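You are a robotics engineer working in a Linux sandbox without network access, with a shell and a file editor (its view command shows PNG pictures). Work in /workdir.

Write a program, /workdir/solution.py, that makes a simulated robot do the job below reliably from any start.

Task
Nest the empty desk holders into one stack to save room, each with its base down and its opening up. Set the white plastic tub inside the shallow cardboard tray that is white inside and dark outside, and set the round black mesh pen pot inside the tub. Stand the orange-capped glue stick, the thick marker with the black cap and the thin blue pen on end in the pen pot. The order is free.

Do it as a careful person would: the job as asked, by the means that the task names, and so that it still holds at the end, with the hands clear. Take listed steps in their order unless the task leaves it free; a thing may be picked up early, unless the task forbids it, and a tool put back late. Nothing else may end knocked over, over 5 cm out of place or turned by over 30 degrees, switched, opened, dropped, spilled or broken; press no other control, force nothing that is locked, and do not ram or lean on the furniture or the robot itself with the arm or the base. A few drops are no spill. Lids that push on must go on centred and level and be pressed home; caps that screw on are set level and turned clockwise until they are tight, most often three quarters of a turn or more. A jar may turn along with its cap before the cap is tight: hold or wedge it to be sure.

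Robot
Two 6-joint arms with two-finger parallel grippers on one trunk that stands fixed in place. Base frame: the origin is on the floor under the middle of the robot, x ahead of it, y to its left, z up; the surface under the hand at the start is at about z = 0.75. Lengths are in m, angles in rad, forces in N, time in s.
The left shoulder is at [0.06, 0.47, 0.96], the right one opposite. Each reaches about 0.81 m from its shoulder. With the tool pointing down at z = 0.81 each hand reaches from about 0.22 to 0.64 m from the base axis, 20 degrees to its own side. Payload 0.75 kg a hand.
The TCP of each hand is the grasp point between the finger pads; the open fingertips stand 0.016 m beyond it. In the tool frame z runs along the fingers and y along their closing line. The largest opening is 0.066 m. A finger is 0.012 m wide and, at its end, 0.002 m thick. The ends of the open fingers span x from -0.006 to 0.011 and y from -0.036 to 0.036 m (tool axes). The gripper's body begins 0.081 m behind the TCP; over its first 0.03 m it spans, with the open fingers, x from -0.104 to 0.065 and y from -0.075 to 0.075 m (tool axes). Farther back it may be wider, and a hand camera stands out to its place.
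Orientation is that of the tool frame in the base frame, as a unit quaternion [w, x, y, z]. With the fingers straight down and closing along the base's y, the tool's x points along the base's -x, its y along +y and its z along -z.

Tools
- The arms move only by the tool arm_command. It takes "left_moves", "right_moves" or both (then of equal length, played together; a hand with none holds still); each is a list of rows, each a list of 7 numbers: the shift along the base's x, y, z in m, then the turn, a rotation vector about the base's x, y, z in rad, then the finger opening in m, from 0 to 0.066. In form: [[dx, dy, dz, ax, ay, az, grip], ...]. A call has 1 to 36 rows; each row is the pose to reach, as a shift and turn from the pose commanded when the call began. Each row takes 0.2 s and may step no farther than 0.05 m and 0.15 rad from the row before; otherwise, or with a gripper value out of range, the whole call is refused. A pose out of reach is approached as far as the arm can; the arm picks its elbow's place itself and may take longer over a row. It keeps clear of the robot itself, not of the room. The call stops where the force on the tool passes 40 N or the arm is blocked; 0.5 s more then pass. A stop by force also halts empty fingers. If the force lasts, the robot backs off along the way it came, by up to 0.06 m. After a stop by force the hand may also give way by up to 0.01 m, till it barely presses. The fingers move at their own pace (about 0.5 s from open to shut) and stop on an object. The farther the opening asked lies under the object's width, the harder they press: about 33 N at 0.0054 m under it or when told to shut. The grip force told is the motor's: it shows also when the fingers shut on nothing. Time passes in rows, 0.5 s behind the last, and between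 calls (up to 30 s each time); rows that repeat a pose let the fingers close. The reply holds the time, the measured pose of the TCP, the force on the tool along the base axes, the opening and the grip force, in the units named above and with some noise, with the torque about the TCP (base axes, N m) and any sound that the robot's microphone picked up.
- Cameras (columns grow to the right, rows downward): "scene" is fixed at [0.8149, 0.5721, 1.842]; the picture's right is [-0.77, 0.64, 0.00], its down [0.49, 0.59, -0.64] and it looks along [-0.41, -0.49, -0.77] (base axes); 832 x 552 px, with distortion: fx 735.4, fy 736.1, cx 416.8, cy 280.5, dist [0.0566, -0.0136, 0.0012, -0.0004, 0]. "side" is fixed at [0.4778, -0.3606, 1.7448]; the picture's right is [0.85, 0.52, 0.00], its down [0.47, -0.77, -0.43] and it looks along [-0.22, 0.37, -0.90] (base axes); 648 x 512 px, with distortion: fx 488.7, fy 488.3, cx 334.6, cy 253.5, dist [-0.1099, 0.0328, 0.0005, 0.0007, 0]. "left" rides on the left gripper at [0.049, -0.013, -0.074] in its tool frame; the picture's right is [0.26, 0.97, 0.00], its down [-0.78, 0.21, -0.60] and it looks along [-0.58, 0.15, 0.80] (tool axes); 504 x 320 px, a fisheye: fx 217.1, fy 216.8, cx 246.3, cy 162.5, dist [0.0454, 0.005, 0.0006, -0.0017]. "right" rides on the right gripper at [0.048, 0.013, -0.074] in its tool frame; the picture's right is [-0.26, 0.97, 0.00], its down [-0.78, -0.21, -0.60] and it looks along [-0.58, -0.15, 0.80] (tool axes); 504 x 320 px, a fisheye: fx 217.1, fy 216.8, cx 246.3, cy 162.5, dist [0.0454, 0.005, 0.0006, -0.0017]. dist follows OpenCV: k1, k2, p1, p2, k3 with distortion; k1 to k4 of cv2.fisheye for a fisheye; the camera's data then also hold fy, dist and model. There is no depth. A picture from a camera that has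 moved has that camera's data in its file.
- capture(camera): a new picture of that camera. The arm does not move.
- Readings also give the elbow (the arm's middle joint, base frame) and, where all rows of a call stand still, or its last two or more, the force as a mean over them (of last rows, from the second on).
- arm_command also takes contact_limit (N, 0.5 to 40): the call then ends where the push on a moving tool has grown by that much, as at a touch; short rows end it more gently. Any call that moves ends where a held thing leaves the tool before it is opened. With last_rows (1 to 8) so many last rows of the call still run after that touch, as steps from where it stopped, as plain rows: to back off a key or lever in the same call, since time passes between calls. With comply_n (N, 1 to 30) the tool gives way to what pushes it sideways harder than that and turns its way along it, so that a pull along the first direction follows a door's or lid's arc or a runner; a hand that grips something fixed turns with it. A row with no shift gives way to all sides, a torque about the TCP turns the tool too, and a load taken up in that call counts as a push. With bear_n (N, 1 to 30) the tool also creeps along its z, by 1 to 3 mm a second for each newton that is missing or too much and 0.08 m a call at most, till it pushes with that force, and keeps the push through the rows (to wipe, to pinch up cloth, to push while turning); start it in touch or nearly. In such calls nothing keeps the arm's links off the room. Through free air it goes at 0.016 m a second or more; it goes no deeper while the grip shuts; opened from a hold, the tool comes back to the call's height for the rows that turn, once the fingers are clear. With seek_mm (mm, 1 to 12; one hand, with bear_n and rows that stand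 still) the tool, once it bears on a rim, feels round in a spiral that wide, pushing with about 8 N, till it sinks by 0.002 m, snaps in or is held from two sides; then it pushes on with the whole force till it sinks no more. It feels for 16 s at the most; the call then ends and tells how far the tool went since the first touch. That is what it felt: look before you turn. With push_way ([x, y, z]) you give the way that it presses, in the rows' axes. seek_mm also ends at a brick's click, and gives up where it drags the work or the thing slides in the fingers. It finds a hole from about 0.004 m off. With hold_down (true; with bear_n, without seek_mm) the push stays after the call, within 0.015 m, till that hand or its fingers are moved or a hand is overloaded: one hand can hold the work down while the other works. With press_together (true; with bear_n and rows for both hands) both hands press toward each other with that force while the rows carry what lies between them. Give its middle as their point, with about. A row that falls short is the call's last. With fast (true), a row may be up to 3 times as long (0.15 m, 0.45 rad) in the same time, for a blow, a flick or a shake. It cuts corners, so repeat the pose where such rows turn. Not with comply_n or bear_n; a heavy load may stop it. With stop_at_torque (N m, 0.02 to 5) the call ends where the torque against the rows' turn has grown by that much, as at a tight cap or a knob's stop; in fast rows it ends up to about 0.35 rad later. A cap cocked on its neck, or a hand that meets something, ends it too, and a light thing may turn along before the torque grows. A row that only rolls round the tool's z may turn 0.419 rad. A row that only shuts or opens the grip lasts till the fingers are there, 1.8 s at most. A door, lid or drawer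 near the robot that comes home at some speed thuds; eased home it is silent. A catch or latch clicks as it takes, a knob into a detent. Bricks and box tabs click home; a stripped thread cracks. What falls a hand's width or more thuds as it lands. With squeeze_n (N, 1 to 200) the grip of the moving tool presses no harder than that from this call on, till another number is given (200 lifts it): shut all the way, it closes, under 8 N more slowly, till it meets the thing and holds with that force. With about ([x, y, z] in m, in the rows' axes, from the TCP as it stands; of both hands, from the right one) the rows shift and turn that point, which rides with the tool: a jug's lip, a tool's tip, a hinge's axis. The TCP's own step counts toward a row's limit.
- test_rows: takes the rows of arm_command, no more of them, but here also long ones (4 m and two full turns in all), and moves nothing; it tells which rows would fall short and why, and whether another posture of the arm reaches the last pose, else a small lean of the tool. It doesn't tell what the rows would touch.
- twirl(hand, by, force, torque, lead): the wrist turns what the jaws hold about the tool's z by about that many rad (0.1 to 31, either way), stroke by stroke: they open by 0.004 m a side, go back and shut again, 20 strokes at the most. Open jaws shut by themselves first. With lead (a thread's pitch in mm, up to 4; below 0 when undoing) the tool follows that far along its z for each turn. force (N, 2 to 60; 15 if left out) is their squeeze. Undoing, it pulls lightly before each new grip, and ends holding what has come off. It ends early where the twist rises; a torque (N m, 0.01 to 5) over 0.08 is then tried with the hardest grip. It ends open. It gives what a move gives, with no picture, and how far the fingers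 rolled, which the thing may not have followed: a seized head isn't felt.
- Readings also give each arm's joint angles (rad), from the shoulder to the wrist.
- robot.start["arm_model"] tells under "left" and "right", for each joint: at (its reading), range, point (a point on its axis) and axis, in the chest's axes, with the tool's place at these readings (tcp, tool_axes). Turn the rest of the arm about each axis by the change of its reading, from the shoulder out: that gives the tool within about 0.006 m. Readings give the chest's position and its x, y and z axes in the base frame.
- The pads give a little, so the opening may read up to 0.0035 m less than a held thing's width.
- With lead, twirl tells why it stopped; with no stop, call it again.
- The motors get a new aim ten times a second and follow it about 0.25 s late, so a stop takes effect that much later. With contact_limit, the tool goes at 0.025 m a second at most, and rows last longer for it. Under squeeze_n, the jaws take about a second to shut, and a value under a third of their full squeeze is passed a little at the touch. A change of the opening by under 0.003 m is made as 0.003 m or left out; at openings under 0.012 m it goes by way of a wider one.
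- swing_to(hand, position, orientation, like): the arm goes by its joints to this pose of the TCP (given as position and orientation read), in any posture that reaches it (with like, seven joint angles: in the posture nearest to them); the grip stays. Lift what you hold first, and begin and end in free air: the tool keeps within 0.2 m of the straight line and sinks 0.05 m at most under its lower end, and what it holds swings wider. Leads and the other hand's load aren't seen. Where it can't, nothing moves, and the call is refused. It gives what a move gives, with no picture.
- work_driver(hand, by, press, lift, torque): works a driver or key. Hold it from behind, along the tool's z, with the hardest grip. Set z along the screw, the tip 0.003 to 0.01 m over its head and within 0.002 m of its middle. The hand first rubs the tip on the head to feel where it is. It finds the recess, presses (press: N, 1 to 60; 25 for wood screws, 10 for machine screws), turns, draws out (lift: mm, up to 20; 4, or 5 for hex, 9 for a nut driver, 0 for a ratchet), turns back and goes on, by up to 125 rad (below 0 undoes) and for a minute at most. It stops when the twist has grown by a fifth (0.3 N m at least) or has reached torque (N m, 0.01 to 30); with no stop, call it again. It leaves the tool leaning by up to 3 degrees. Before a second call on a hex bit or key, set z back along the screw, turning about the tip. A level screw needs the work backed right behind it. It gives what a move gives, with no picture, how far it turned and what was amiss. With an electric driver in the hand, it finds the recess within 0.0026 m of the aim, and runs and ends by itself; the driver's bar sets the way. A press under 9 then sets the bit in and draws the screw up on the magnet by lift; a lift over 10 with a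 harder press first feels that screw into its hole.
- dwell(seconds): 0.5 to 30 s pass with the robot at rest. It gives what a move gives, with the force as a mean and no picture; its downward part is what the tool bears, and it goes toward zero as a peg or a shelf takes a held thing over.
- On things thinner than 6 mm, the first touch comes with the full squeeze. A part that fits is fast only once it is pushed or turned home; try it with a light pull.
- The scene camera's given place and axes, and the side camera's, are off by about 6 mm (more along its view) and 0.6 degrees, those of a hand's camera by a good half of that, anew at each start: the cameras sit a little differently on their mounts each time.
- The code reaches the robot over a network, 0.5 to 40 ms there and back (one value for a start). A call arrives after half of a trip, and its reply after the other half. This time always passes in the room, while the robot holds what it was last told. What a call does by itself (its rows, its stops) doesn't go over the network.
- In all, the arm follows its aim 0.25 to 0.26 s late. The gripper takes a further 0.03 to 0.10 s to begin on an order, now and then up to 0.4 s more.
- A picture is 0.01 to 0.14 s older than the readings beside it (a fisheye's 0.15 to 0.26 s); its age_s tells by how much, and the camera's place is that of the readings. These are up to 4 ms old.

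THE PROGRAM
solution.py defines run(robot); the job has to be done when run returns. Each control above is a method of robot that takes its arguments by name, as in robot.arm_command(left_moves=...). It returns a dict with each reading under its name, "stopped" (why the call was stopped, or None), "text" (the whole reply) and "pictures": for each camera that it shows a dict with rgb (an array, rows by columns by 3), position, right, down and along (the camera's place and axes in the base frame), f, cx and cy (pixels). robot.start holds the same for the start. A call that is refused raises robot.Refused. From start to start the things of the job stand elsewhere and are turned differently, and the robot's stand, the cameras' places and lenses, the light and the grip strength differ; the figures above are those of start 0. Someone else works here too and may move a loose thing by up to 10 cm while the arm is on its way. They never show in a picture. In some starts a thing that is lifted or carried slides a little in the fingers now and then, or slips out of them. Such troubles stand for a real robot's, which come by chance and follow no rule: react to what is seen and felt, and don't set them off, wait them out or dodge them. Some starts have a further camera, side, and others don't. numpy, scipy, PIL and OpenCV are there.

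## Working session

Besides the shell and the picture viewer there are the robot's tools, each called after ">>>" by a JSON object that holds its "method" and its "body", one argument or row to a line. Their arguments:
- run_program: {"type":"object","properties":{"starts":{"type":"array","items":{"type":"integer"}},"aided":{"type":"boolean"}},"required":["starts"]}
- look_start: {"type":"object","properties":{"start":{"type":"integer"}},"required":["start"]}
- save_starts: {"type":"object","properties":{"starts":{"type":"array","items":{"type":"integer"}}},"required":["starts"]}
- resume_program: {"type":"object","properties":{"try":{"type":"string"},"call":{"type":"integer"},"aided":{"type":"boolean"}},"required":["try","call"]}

Start 0 reads:
t: 0.0
left_position: [0.3836, 0.1651, 0.9634]
left_orientation: [-0.005, 0.0, 1.0, 0.004]
left_ft_force: [-0.2, 0.3, -0.4]
left_wrist_torque: [0.01, -0.03, -0.01]
left_grip_width: 0.0659
left_gripper_force: 0.1
left_joint angles: [0.754, 0.33, 0.0, 1.447, 0.002, 1.379, 0.754]
left_elbow: [0.172, 0.365, 1.2238]
right_position: [0.3339, -0.1174, 0.992]
right_orientation: [-0.004, 0.0, 1.0, -0.007]
right_ft_force: [-0.3, 0.0, -0.4]
right_wrist_torque: [0.01, 0.0, 0.0]
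right_grip_width: 0.0659
right_gripper_force: 0.1
right_joint angles: [0.911, 0.325, 0.0, 1.361, 0.0, 1.473, 0.909]
right_elbow: [0.1529, -0.3499, 1.2251]
chest position: [-0.0, -0.0001, 0.9601]
chest axes: [[1.0, -0.0003, 0.0], [0.0003, 1.0, 0.0], [0.0, 0.0, 1.0]]
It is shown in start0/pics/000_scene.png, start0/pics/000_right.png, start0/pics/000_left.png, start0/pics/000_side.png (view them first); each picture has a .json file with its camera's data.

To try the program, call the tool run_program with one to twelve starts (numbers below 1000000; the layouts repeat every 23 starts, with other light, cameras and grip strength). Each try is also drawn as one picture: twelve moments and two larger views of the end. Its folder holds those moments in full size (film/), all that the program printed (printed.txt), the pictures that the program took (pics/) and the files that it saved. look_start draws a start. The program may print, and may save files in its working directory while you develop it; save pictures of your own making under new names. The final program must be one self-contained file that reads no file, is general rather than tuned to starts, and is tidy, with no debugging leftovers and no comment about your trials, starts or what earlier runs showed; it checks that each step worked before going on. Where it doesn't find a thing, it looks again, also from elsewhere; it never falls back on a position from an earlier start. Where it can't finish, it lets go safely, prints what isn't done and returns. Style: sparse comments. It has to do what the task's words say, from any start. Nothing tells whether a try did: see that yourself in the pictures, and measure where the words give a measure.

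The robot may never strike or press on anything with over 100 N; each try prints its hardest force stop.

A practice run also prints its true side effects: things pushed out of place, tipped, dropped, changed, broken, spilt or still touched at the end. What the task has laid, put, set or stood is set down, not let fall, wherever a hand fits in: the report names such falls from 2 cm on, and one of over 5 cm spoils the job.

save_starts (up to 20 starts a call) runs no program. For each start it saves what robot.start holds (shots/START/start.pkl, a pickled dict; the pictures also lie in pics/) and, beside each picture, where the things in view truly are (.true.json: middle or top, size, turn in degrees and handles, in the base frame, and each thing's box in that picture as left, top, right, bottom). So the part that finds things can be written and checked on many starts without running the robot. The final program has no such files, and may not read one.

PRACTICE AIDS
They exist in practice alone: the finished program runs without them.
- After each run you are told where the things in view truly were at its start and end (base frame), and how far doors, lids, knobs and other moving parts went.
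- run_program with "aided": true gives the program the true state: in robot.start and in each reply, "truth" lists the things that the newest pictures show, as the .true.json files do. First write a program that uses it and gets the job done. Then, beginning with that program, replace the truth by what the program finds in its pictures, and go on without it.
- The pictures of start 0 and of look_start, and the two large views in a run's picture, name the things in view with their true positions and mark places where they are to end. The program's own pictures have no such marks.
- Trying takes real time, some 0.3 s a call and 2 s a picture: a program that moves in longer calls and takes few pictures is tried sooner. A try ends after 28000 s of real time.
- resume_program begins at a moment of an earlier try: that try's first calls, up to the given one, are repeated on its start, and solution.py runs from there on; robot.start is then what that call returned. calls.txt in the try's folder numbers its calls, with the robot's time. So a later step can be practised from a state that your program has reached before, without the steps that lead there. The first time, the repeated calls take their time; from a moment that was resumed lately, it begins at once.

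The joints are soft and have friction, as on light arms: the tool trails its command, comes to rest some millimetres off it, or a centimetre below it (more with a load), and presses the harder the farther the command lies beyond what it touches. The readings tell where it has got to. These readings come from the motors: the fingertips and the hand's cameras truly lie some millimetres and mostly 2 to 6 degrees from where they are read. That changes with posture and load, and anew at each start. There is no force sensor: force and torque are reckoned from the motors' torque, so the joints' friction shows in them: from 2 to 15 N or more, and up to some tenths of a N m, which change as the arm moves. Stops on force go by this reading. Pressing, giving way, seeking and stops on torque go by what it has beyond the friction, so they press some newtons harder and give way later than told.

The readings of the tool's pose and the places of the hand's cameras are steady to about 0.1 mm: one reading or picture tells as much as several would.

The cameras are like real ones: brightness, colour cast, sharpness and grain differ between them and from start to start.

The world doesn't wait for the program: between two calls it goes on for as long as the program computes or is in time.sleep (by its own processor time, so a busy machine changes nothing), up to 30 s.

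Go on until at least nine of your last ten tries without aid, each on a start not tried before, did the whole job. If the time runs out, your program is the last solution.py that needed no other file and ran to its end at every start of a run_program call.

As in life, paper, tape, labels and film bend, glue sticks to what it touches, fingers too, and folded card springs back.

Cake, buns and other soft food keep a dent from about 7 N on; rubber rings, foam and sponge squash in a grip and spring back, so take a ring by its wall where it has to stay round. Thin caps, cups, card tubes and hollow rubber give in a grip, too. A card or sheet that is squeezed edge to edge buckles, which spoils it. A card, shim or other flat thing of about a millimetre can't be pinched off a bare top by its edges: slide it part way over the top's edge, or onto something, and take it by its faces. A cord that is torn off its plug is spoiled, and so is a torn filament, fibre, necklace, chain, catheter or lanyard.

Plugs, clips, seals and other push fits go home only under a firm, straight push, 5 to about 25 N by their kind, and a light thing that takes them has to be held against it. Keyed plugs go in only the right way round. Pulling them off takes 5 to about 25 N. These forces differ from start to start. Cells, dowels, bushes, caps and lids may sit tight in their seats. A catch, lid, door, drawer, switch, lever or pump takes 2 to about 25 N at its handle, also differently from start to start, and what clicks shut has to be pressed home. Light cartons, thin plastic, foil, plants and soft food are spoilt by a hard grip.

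```bash
cd /workdir; ls -laR . | head -50; cat start0/pics/*.json; nproc; free -g; python3 -V; pip list 2>/dev/null
```

```text
.:
total 16
drwxr-xr-x  4 agent agent 4096 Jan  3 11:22 .
drwxr-xr-x 22 root  root  4096 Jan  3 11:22 ..
drwxr-xr-x  2 agent agent 4096 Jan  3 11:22 pics
drwxr-xr-x  3 agent agent 4096 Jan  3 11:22 start0

./pics:
total 8
drwxr-xr-x 2 agent agent 4096 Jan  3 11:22 .
drwxr-xr-x 4 agent agent 4096 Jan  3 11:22 ..

./start0:
total 12
drwxr-xr-x 3 agent agent 4096 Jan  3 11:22 .
drwxr-xr-x 4 agent agent 4096 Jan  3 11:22 ..
drwxr-xr-x 2 agent agent 4096 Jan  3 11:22 pics

./start0/pics:
total 1564
drwxr-xr-x 2 agent agent   4096 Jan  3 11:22 .
drwxr-xr-x 3 agent agent   4096 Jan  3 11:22 ..
-rw-r--r-- 1 agent agent    271 Jan  1  1970 000_left.json
-rw-r--r-- 1 agent agent 252701 Jan  1  1970 000_left.png
-rw-r--r-- 1 agent agent    276 Jan  1  1970 000_right.json
-rw-r--r-- 1 agent agent 248740 Jan  1  1970 000_right.png
-rw-r--r-- 1 agent agent    276 Jan  1  1970 000_scene.json
-rw-r--r-- 1 agent agent 572557 Jan  1  1970 000_scene.png
-rw-r--r-- 1 agent agent    274 Jan  1  1970 000_side.json
-rw-r--r-- 1 agent agent 495729 Jan  1  1970 000_side.png
{"position": [0.336, 0.1505, 1.0382], "right": [-0.255, 0.9668, 0.0118], "down": [0.7821, 0.1991, 0.5905], "along": [0.5685, 0.1599, -0.8069], "f": 217.1, "cx": 246.3, "cy": 162.5, "fy": 216.8, "dist": [0.0454, 0.005, 0.0006, -0.0017], "model": "fisheye", "age_s": 0.221}{"position": [0.2855, -0.1039, 1.0656], "right": [0.2566, 0.9664, -0.0138], "down": [0.7805, -0.1987, 0.5927], "along": [0.5701, -0.1629, -0.8052], "f": 217.1, "cx": 246.3, "cy": 162.5, "fy": 216.8, "dist": [0.0454, 0.005, 0.0006, -0.0017], "model": "fisheye", "age_s": 0.235}{"position": [0.8149, 0.5721, 1.842], "right": [-0.7696, 0.6386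, 0.0], "down": [0.4909, 0.5917, -0.6395], "along": [-0.4083, -0.4921, -0.7688], "f": 735.4, "cx": 416.8, "cy": 280.5, "fy": 736.1, "dist": [0.0566, -0.0136, 0.0012, -0.0004, 0], "model": "radial", "age_s": 0.046}{"position": [0.4778, -0.3606, 1.7448], "right": [0.8542, 0.5199, 0.0], "down": [0.47, -0.7721, -0.4277], "along": [-0.2224, 0.3653, -0.9039], "f": 488.7, "cx": 334.6, "cy": 253.5, "fy": 488.3, "dist": [-0.1099, 0.0328, 0.0005, 0.0007, 0], "model": "radial", "age_s": 0.028}2
               total        used        free      shared  buff/cache   available
Mem:               3           0           3           0           0           3
Swap:              0           0           0
Python 3.13.15
```

View /workdir/start0/pics/000_scene.png

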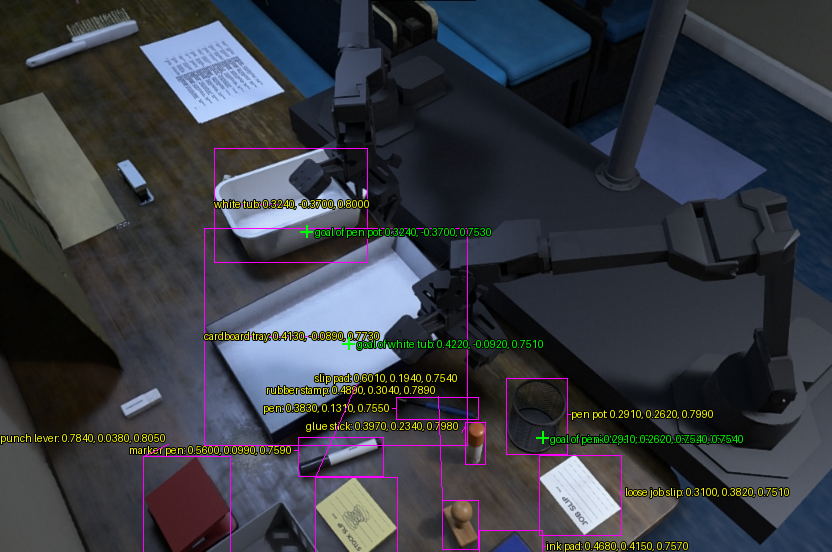

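View /workdir/start0/pics/000_side.png

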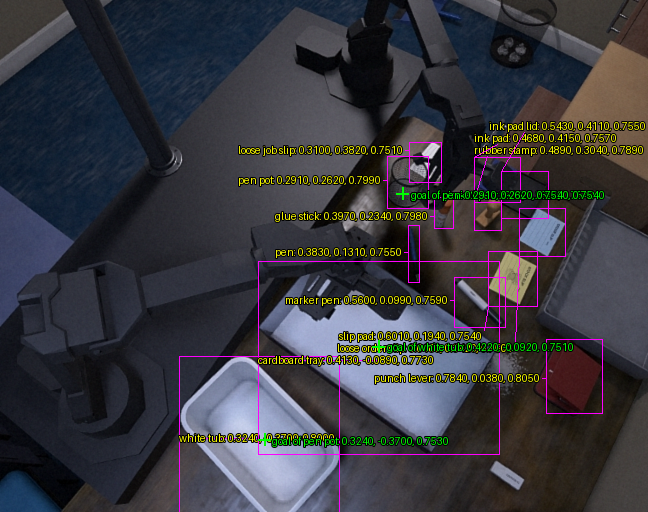

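View /workdir/start0/pics/000_left.png

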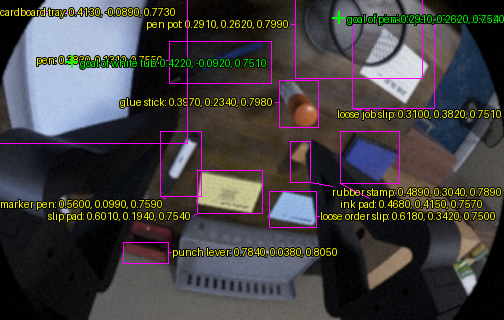

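View /workdir/start0/pics/000_right.png

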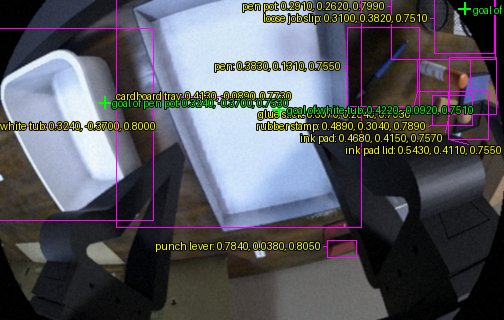

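>>> {"method": "save_starts", "body": {
  "starts": [0,1,2,3,4,5,6,7,8,9,10,11,12,13,14,15,16,17,18,19]
}}

```text
shots/0: start.pkl, pics/000_scene.true.json, pics/000_right.true.json, pics/000_left.true.json, pics/000_side.true.json
shots/1: start.pkl, pics/000_scene.true.json, pics/000_right.true.json, pics/000_left.true.json, pics/000_side.true.json
shots/2: start.pkl, pics/000_scene.true.json, pics/000_right.true.json, pics/000_left.true.json, pics/000_side.true.json
shots/3: start.pkl, pics/000_scene.true.json, pics/000_right.true.json, pics/000_left.true.json, pics/000_side.true.json
shots/4: start.pkl, pics/000_scene.true.json, pics/000_right.true.json, pics/000_left.true.json, pics/000_side.true.json
shots/5: start.pkl, pics/000_scene.true.json, pics/000_right.true.json, pics/000_left.true.json, pics/000_side.true.json
shots/6: start.pkl, pics/000_scene.true.json, pics/000_right.true.json, pics/000_left.true.json, pics/000_side.true.json
shots/7: start.pkl, pics/000_scene.true.json, pics/000_right.true.json, pics/000_left.true.json, pics/000_side.true.json
shots/8: start.pkl, pics/000_scene.true.json, pics/000_right.true.json, pics/000_left.true.json, pics/000_side.true.json
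shots/9: start.pkl, pics/000_scene.true.json, pics/000_right.true.json, pics/000_left.true.json, pics/000_side.true.json
shots/10: start.pkl, pics/000_scene.true.json, pics/000_right.true.json, pics/000_left.true.json, pics/000_side.true.json
shots/11: start.pkl, pics/000_scene.true.json, pics/000_right.true.json, pics/000_left.true.json, pics/000_side.true.json
shots/12: start.pkl, pics/000_scene.true.json, pics/000_right.true.json, pics/000_left.true.json, pics/000_side.true.json
shots/13: start.pkl, pics/000_scene.true.json, pics/000_right.true.json, pics/000_left.true.json, pics/000_side.true.json
shots/14: start.pkl, pics/000_scene.true.json, pics/000_right.true.json, pics/000_left.true.json, pics/000_side.true.json
shots/15: start.pkl, pics/000_scene.true.json, pics/000_right.true.json, pics/000_left.true.json, pics/000_side.true.json
shots/16: start.pkl, pics/000_scene.true.json, pics/000_right.true.json, pics/000_left.true.json, pics/000_side.true.json
shots/17: start.pkl, pics/000_scene.true.json, pics/000_right.true.json, pics/000_left.true.json, pics/000_side.true.json
shots/18: start.pkl, pics/000_scene.true.json, pics/000_right.true.json, pics/000_left.true.json, pics/000_side.true.json
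shots/19: start.pkl, pics/000_scene.true.json, pics/000_right.true.json, pics/000_left.true.json, pics/000_side.true.json
```

```bash
cd /workdir; python3 -c "
import numpy, scipy, cv2, PIL; print(numpy.__version__, scipy.__version__, cv2.__version__, PIL.__version__)
import importlib
for m in ['torch','sklearn','matplotlib','skimage','numba','mujoco','jax']:
    try:
        importlib.import_module(m); print(m,'ok')
    except Exception as e: print(m,'no')
"; which gcc g++ cc clang; lscpu | head -30; df -h /workdir
```

```text
2.3.5 1.16.1 4.12.0 12.3.0
torch no
sklearn no
matplotlib no
skimage no
numba no
mujoco ok
jax no
Filesystem      Size  Used Avail Use% Mounted on
/dev/vda        252G  1.4G   80G   2% /which: no gcc in (/usr/local/sbin:/usr/local/bin:/usr/sbin:/usr/bin:/sbin:/bin)
which: no g++ in (/usr/local/sbin:/usr/local/bin:/usr/sbin:/usr/bin:/sbin:/bin)
which: no cc in (/usr/local/sbin:/usr/local/bin:/usr/sbin:/usr/bin:/sbin:/bin)
which: no clang in (/usr/local/sbin:/usr/local/bin:/usr/sbin:/usr/bin:/sbin:/bin)
bash: lscpu: command not found
```

>>> {"method": "save_starts", "body": {
  "starts": [20,21,22,23,24,25,26,27,28,29,30,31,32,33,34,35,36,37,38,39]
}}

```text
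shots/20: start.pkl, pics/000_scene.true.json, pics/000_right.true.json, pics/000_left.true.json, pics/000_side.true.json
shots/21: start.pkl, pics/000_scene.true.json, pics/000_right.true.json, pics/000_left.true.json, pics/000_side.true.json
shots/22: start.pkl, pics/000_scene.true.json, pics/000_right.true.json, pics/000_left.true.json, pics/000_side.true.json
shots/23: start.pkl, pics/000_scene.true.json, pics/000_right.true.json, pics/000_left.true.json, pics/000_side.true.json
shots/24: start.pkl, pics/000_scene.true.json, pics/000_right.true.json, pics/000_left.true.json, pics/000_side.true.json
shots/25: start.pkl, pics/000_scene.true.json, pics/000_right.true.json, pics/000_left.true.json, pics/000_side.true.json
shots/26: start.pkl, pics/000_scene.true.json, pics/000_right.true.json, pics/000_left.true.json, pics/000_side.true.json
shots/27: start.pkl, pics/000_scene.true.json, pics/000_right.true.json, pics/000_left.true.json, pics/000_side.true.json
shots/28: start.pkl, pics/000_scene.true.json, pics/000_right.true.json, pics/000_left.true.json, pics/000_side.true.json
shots/29: start.pkl, pics/000_scene.true.json, pics/000_right.true.json, pics/000_left.true.json, pics/000_side.true.json
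shots/30: start.pkl, pics/000_scene.true.json, pics/000_right.true.json, pics/000_left.true.json, pics/000_side.true.json
shots/31: start.pkl, pics/000_scene.true.json, pics/000_right.true.json, pics/000_left.true.json, pics/000_side.true.json
shots/32: start.pkl, pics/000_scene.true.json, pics/000_right.true.json, pics/000_left.true.json, pics/000_side.true.json
shots/33: start.pkl, pics/000_scene.true.json, pics/000_right.true.json, pics/000_left.true.json, pics/000_side.true.json
shots/34: start.pkl, pics/000_scene.true.json, pics/000_right.true.json, pics/000_left.true.json, pics/000_side.true.json
shots/35: start.pkl, pics/000_scene.true.json, pics/000_right.true.json, pics/000_left.true.json, pics/000_side.true.json
shots/36: start.pkl, pics/000_scene.true.json, pics/000_right.true.json, pics/000_left.true.json, pics/000_side.true.json
shots/37: start.pkl, pics/000_scene.true.json, pics/000_right.true.json, pics/000_left.true.json, pics/000_side.true.json
shots/38: start.pkl, pics/000_scene.true.json, pics/000_right.true.json, pics/000_left.true.json, pics/000_side.true.json
shots/39: start.pkl, pics/000_scene.true.json, pics/000_right.true.json, pics/000_left.true.json, pics/000_side.true.json
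```

```bash
cd /workdir; ls -R shots/0; cat shots/0/pics/000_scene.true.json; echo; python3 -c "
import pickle
d=pickle.load(open('shots/0/start.pkl','rb'))
for k,v in d.items():
    if k=='pictures':
        for c,p in v.items():
            print(c,{a:(b.shape if a=='rgb' else b) for a,b in p.items()})
    else: print(k,repr(v))
"
```

```text
shots/0:
pics
start.pkl

shots/0/pics:
000_left.json
000_left.png
000_left.true.json
000_right.json
000_right.png
000_right.true.json
000_scene.json
000_scene.png
000_scene.true.json
000_side.json
000_side.png
000_side.true.json
{"time_s": 0.0, "things": [{"name": "white tub", "centre": [0.324, -0.37, 0.8], "size": [0.27, 0.17, 0.1], "yaw": -12.0, "tilt": 0, "foot_top_z": [0.75, 0.85], "box": [214, 148, 367, 262]}, {"name": "cardboard tray", "top": [0.422, -0.092, 0.751], "size": [0.236, 0.38], "yaw": -95.0}, {"name": "pen pot", "centre": [0.291, 0.262, 0.799], "size": [0.08, 0.08, 0.098], "yaw": -107.0, "tilt": 0, "foot_top_z": [0.75, 0.848], "box": [506, 378, 567, 454]}, {"name": "white tub", "top": [0.324, -0.37, 0.753], "size": [0.21, 0.112], "yaw": -12.0}, {"name": "glue stick", "centre": [0.397, 0.234, 0.798], "size": [0.025, 0.024, 0.097], "yaw": 26.0, "tilt": 0, "foot_top_z": [0.75, 0.847], "box": [465, 422, 485, 464]}, {"name": "pen pot", "top": [0.291, 0.262, 0.754], "size": [0.055, 0.055], "yaw": -107.0}, {"name": "marker pen", "centre": [0.56, 0.099, 0.759], "size": [0.135, 0.02, 0.018], "yaw": -18.0, "tilt": 0, "foot_top_z": [0.75, 0.768], "box": [298, 437, 383, 476]}, {"name": "pen", "centre": [0.383, 0.131, 0.755], "size": [0.142, 0.012, 0.01], "yaw": -55.0, "tilt": 0, "foot_top_z": [0.75, 0.76], "box": [396, 397, 478, 419]}, {"name": "cardboard tray", "centre": [0.413, -0.089, 0.773], "size": [0.262, 0.419, 0.046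], "yaw": -95.0, "tilt": 0, "foot_top_z": [0.75, 0.796], "box": [204, 228, 467, 445]}, {"name": "rubber stamp", "centre": [0.489, 0.304, 0.789], "size": [0.062, 0.032, 0.078], "yaw": -105.0, "tilt": 0, "foot_top_z": [0.75, 0.828], "handles": [[0.489, 0.304, 0.811]], "box": [442, 500, 478, 549]}, {"name": "slip pad", "centre": [0.601, 0.194, 0.754], "size": [0.105, 0.074, 0.008], "yaw": -90.0, "tilt": 0, "foot_top_z": [0.75, 0.758], "box": [315, 477, 397, 562]}, {"name": "loose job slip", "centre": [0.31, 0.382, 0.751], "corners": [[0.341, 0.326, 0.75], [0.353, 0.43, 0.75], [0.28, 0.439, 0.75], [0.267, 0.335, 0.75]], "top_z": 0.751, "own_corners": [[0.28, 0.439, 0.75], [0.267, 0.335, 0.75], [0.341, 0.326, 0.75], [0.353, 0.43, 0.75]], "lies_open": 1.0, "box": [539, 455, 621, 535]}, {"name": "ink pad", "centre": [0.468, 0.415, 0.757], "size": [0.11, 0.072, 0.014], "yaw": -93.0, "tilt": 0, "foot_top_z": [0.75, 0.764], "box": [479, 530, 542, 562]}, {"name": "ink pad lid", "centre": [0.543, 0.411, 0.755], "handles": [[0.578, 0.409, 0.758]], "moves": "turns", "axis": [0.05, 1.0, 0.0], "pivot": [0.505, 0.413, 0.76], "now": 178.0, "shut_open": [0.0, 178.0]}, {"name": "loose order slip", "centre": [0.618, 0.342, 0.75], "corners": [[0.578, 0.292, 0.75], [0.651, 0.287, 0.75], [0.658, 0.392, 0.75], [0.584, 0.397, 0.75]], "top_z": 0.751, "own_corners": [[0.584, 0.397, 0.75], [0.578, 0.292, 0.75], [0.651, 0.287, 0.75], [0.658, 0.392, 0.75]], "lies_open": 1.0}, {"name": "punch lever", "centre": [0.784, 0.038, 0.805], "handles": [[0.755, 0.039, 0.815]], "moves": "turns", "axis": [-0.05, -1.0, 0.0], "pivot": [0.821, 0.036, 0.785], "now": -0.0, "shut_open": [0.0, 17.0], "box": [143, 456, 230, 558]}]}
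stopped None
text 't: 0.0\nleft_position: [0.3836, 0.1651, 0.9634]\nleft_orientation: [-0.005, 0.0, 1.0, 0.004]\nleft_ft_force: [-0.2, 0.3, -0.4]\nleft_wrist_torque: [0.01, -0.03, -0.01]\nleft_grip_width: 0.0659\nleft_gripper_force: 0.1\nleft_joint angles: [0.754, 0.33, 0.0, 1.447, 0.002, 1.379, 0.754]\nleft_elbow: [0.172, 0.365, 1.2238]\nright_position: [0.3339, -0.1174, 0.992]\nright_orientation: [-0.004, 0.0, 1.0, -0.007]\nright_ft_force: [-0.3, 0.0, -0.4]\nright_wrist_torque: [0.01, 0.0, 0.0]\nright_grip_width: 0.0659\nright_gripper_force: 0.1\nright_joint angles: [0.911, 0.325, 0.0, 1.361, 0.0, 1.473, 0.909]\nright_elbow: [0.1529, -0.3499, 1.2251]\nchest position: [-0.0, -0.0001, 0.9601]\nchest axes: [[1.0, -0.0003, 0.0], [0.0003, 1.0, 0.0], [0.0, 0.0, 1.0]]'
t 0.0
left_position [0.3836, 0.1651, 0.9634]
left_orientation [-0.005, 0.0, 1.0, 0.004]
left_ft_force [-0.2, 0.3, -0.4]
left_wrist_torque [0.01, -0.03, -0.01]
left_grip_width 0.0659
left_gripper_force 0.1
left_joint angles [0.754, 0.33, 0.0, 1.447, 0.002, 1.379, 0.754]
left_elbow [0.172, 0.365, 1.2238]
right_position [0.3339, -0.1174, 0.992]
right_orientation [-0.004, 0.0, 1.0, -0.007]
right_ft_force [-0.3, 0.0, -0.4]
right_wrist_torque [0.01, 0.0, 0.0]
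right_grip_width 0.0659
right_gripper_force 0.1
right_joint angles [0.911, 0.325, 0.0, 1.361, 0.0, 1.473, 0.909]
right_elbow [0.1529, -0.3499, 1.2251]
chest position [-0.0, -0.0001, 0.9601]
chest axes [[1.0, -0.0003, 0.0], [0.0003, 1.0, 0.0], [0.0, 0.0, 1.0]]
scene {'position': array([0.8149, 0.5721, 1.842 ]), 'right': array([-0.7696,  0.6386,  0.    ]), 'down': array([ 0.4909,  0.5917, -0.6395]), 'along': array([-0.4083, -0.4921, -0.7688]), 'f': 735.4, 'cx': 416.8, 'cy': 280.5, 'fy': 736.1, 'dist': array([ 0.0566, -0.0136,  0.0012, -0.0004,  0.    ]), 'model': 'radial', 'age_s': 0.046, 'rgb': (552, 832, 3)}
right {'position': array([ 0.2855, -0.1039,  1.0656]), 'right': array([ 0.2566,  0.9664, -0.0138]), 'down': array([ 0.7805, -0.1987,  0.5927]), 'along': array([ 0.5701, -0.1629, -0.8052]), 'f': 217.1, 'cx': 246.3, 'cy': 162.5, 'fy': 216.8, 'dist': array([ 0.0454,  0.005 ,  0.0006, -0.0017]), 'model': 'fisheye', 'age_s': 0.235, 'rgb': (320, 504, 3)}
left {'position': array([0.336 , 0.1505, 1.0382]), 'right': array([-0.255 ,  0.9668,  0.0118]), 'down': array([0.7821, 0.1991, 0.5905]), 'along': array([ 0.5685,  0.1599, -0.8069]), 'f': 217.1, 'cx': 246.3, 'cy': 162.5, 'fy': 216.8, 'dist': array([ 0.0454,  0.005 ,  0.0006, -0.0017]), 'model': 'fisheye', 'age_s': 0.221, 'rgb': (320, 504, 3)}
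side {'position': array([ 0.4778, -0.3606,  1.7448]), 'right': array([0.8542, 0.5199, 0.    ]), 'down': array([ 0.47  , -0.7721, -0.4277]), 'along': array([-0.2224,  0.3653, -0.9039]), 'f': 488.7, 'cx': 334.6, 'cy': 253.5, 'fy': 488.3, 'dist': array([-0.1099,  0.0328,  0.0005,  0.0007,  0.    ]), 'model': 'radial', 'age_s': 0.028, 'rgb': (512, 648, 3)}
arm_model {'left': {'at': [0.75468, 0.33039, 0.0, 1.4467, 0.00157, 1.37864, 0.75311], 'range': [[-3.05433, 3.05433], [-1.81514, 1.22173], [0.0, 0.0], [0.03491, 3.10669], [-3.05433, 3.05433], [-1.8326, 2.19911], [-3.05433, 3.05433]], 'point': [[0.06, 0.47, -0.048], [0.06, 0.47, 0.0], [0.06, 0.47, 0.0], [0.1719, 0.3647, 0.2645], [0.3145, 0.2306, 0.2235], [0.3858, 0.1636, 0.203], [0.3847, 0.1645, 0.0983]], 'axis': [[0.0, 0.0, -1.0], [0.6851, 0.7285, 0.0], [0.0, 0.0, 0.0], [0.6851, 0.7285, 0.0], [-0.7131, 0.6705, 0.2047], [0.6848, 0.7287, -0.0015], [0.0112, -0.0086, 0.9999]], 'slides': [False, False, False, False, False, False, False], 'tcp': [0.3837, 0.1653, 0.0033], 'tool_axes': [[-0.9999, 0.0004, 0.0105], [0.0005, 1.0, 0.0086], [-0.0104, 0.0086, -0.9999]]}, 'right': {'at': [0.91071, 0.32376, 0.0, 1.36066, -0.0007, 1.47341, 0.91001], 'range': [[-3.05433, 3.05433], [-1.81514, 1.22173], [0.0, 0.0], [0.03491, 3.10669], [-3.05433, 3.05433], [-1.8326, 2.19911], [-3.05433, 3.05433]], 'point': [[0.06, -0.47, -0.0481], [0.06, -0.47, 0.0], [0.06, -0.47, 0.0], [0.1531, -0.35, 0.2655], [0.275, -0.193, 0.2428], [0.3359, -0.1145, 0.2315], [0.3349, -0.1159, 0.1267]], 'axis': [[0.0, 0.0, 1.0], [-0.79, 0.6131, 0.0], [0.0, 0.0, 0.0], [-0.79, 0.6131, 0.0], [0.6092, 0.7849, -0.1134], [-0.79, 0.6131, -0.0007], [-0.0095, -0.0133, -0.9999]], 'slides': [False, False, False, False, False, False, False], 'tcp': [0.3341, -0.1172, 0.0317], 'tool_axes':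 [[-1.0, 0.0, 0.0087], [-0.0001, 0.9999, -0.0133], [-0.0087, -0.0133, -0.9999]]}}
```

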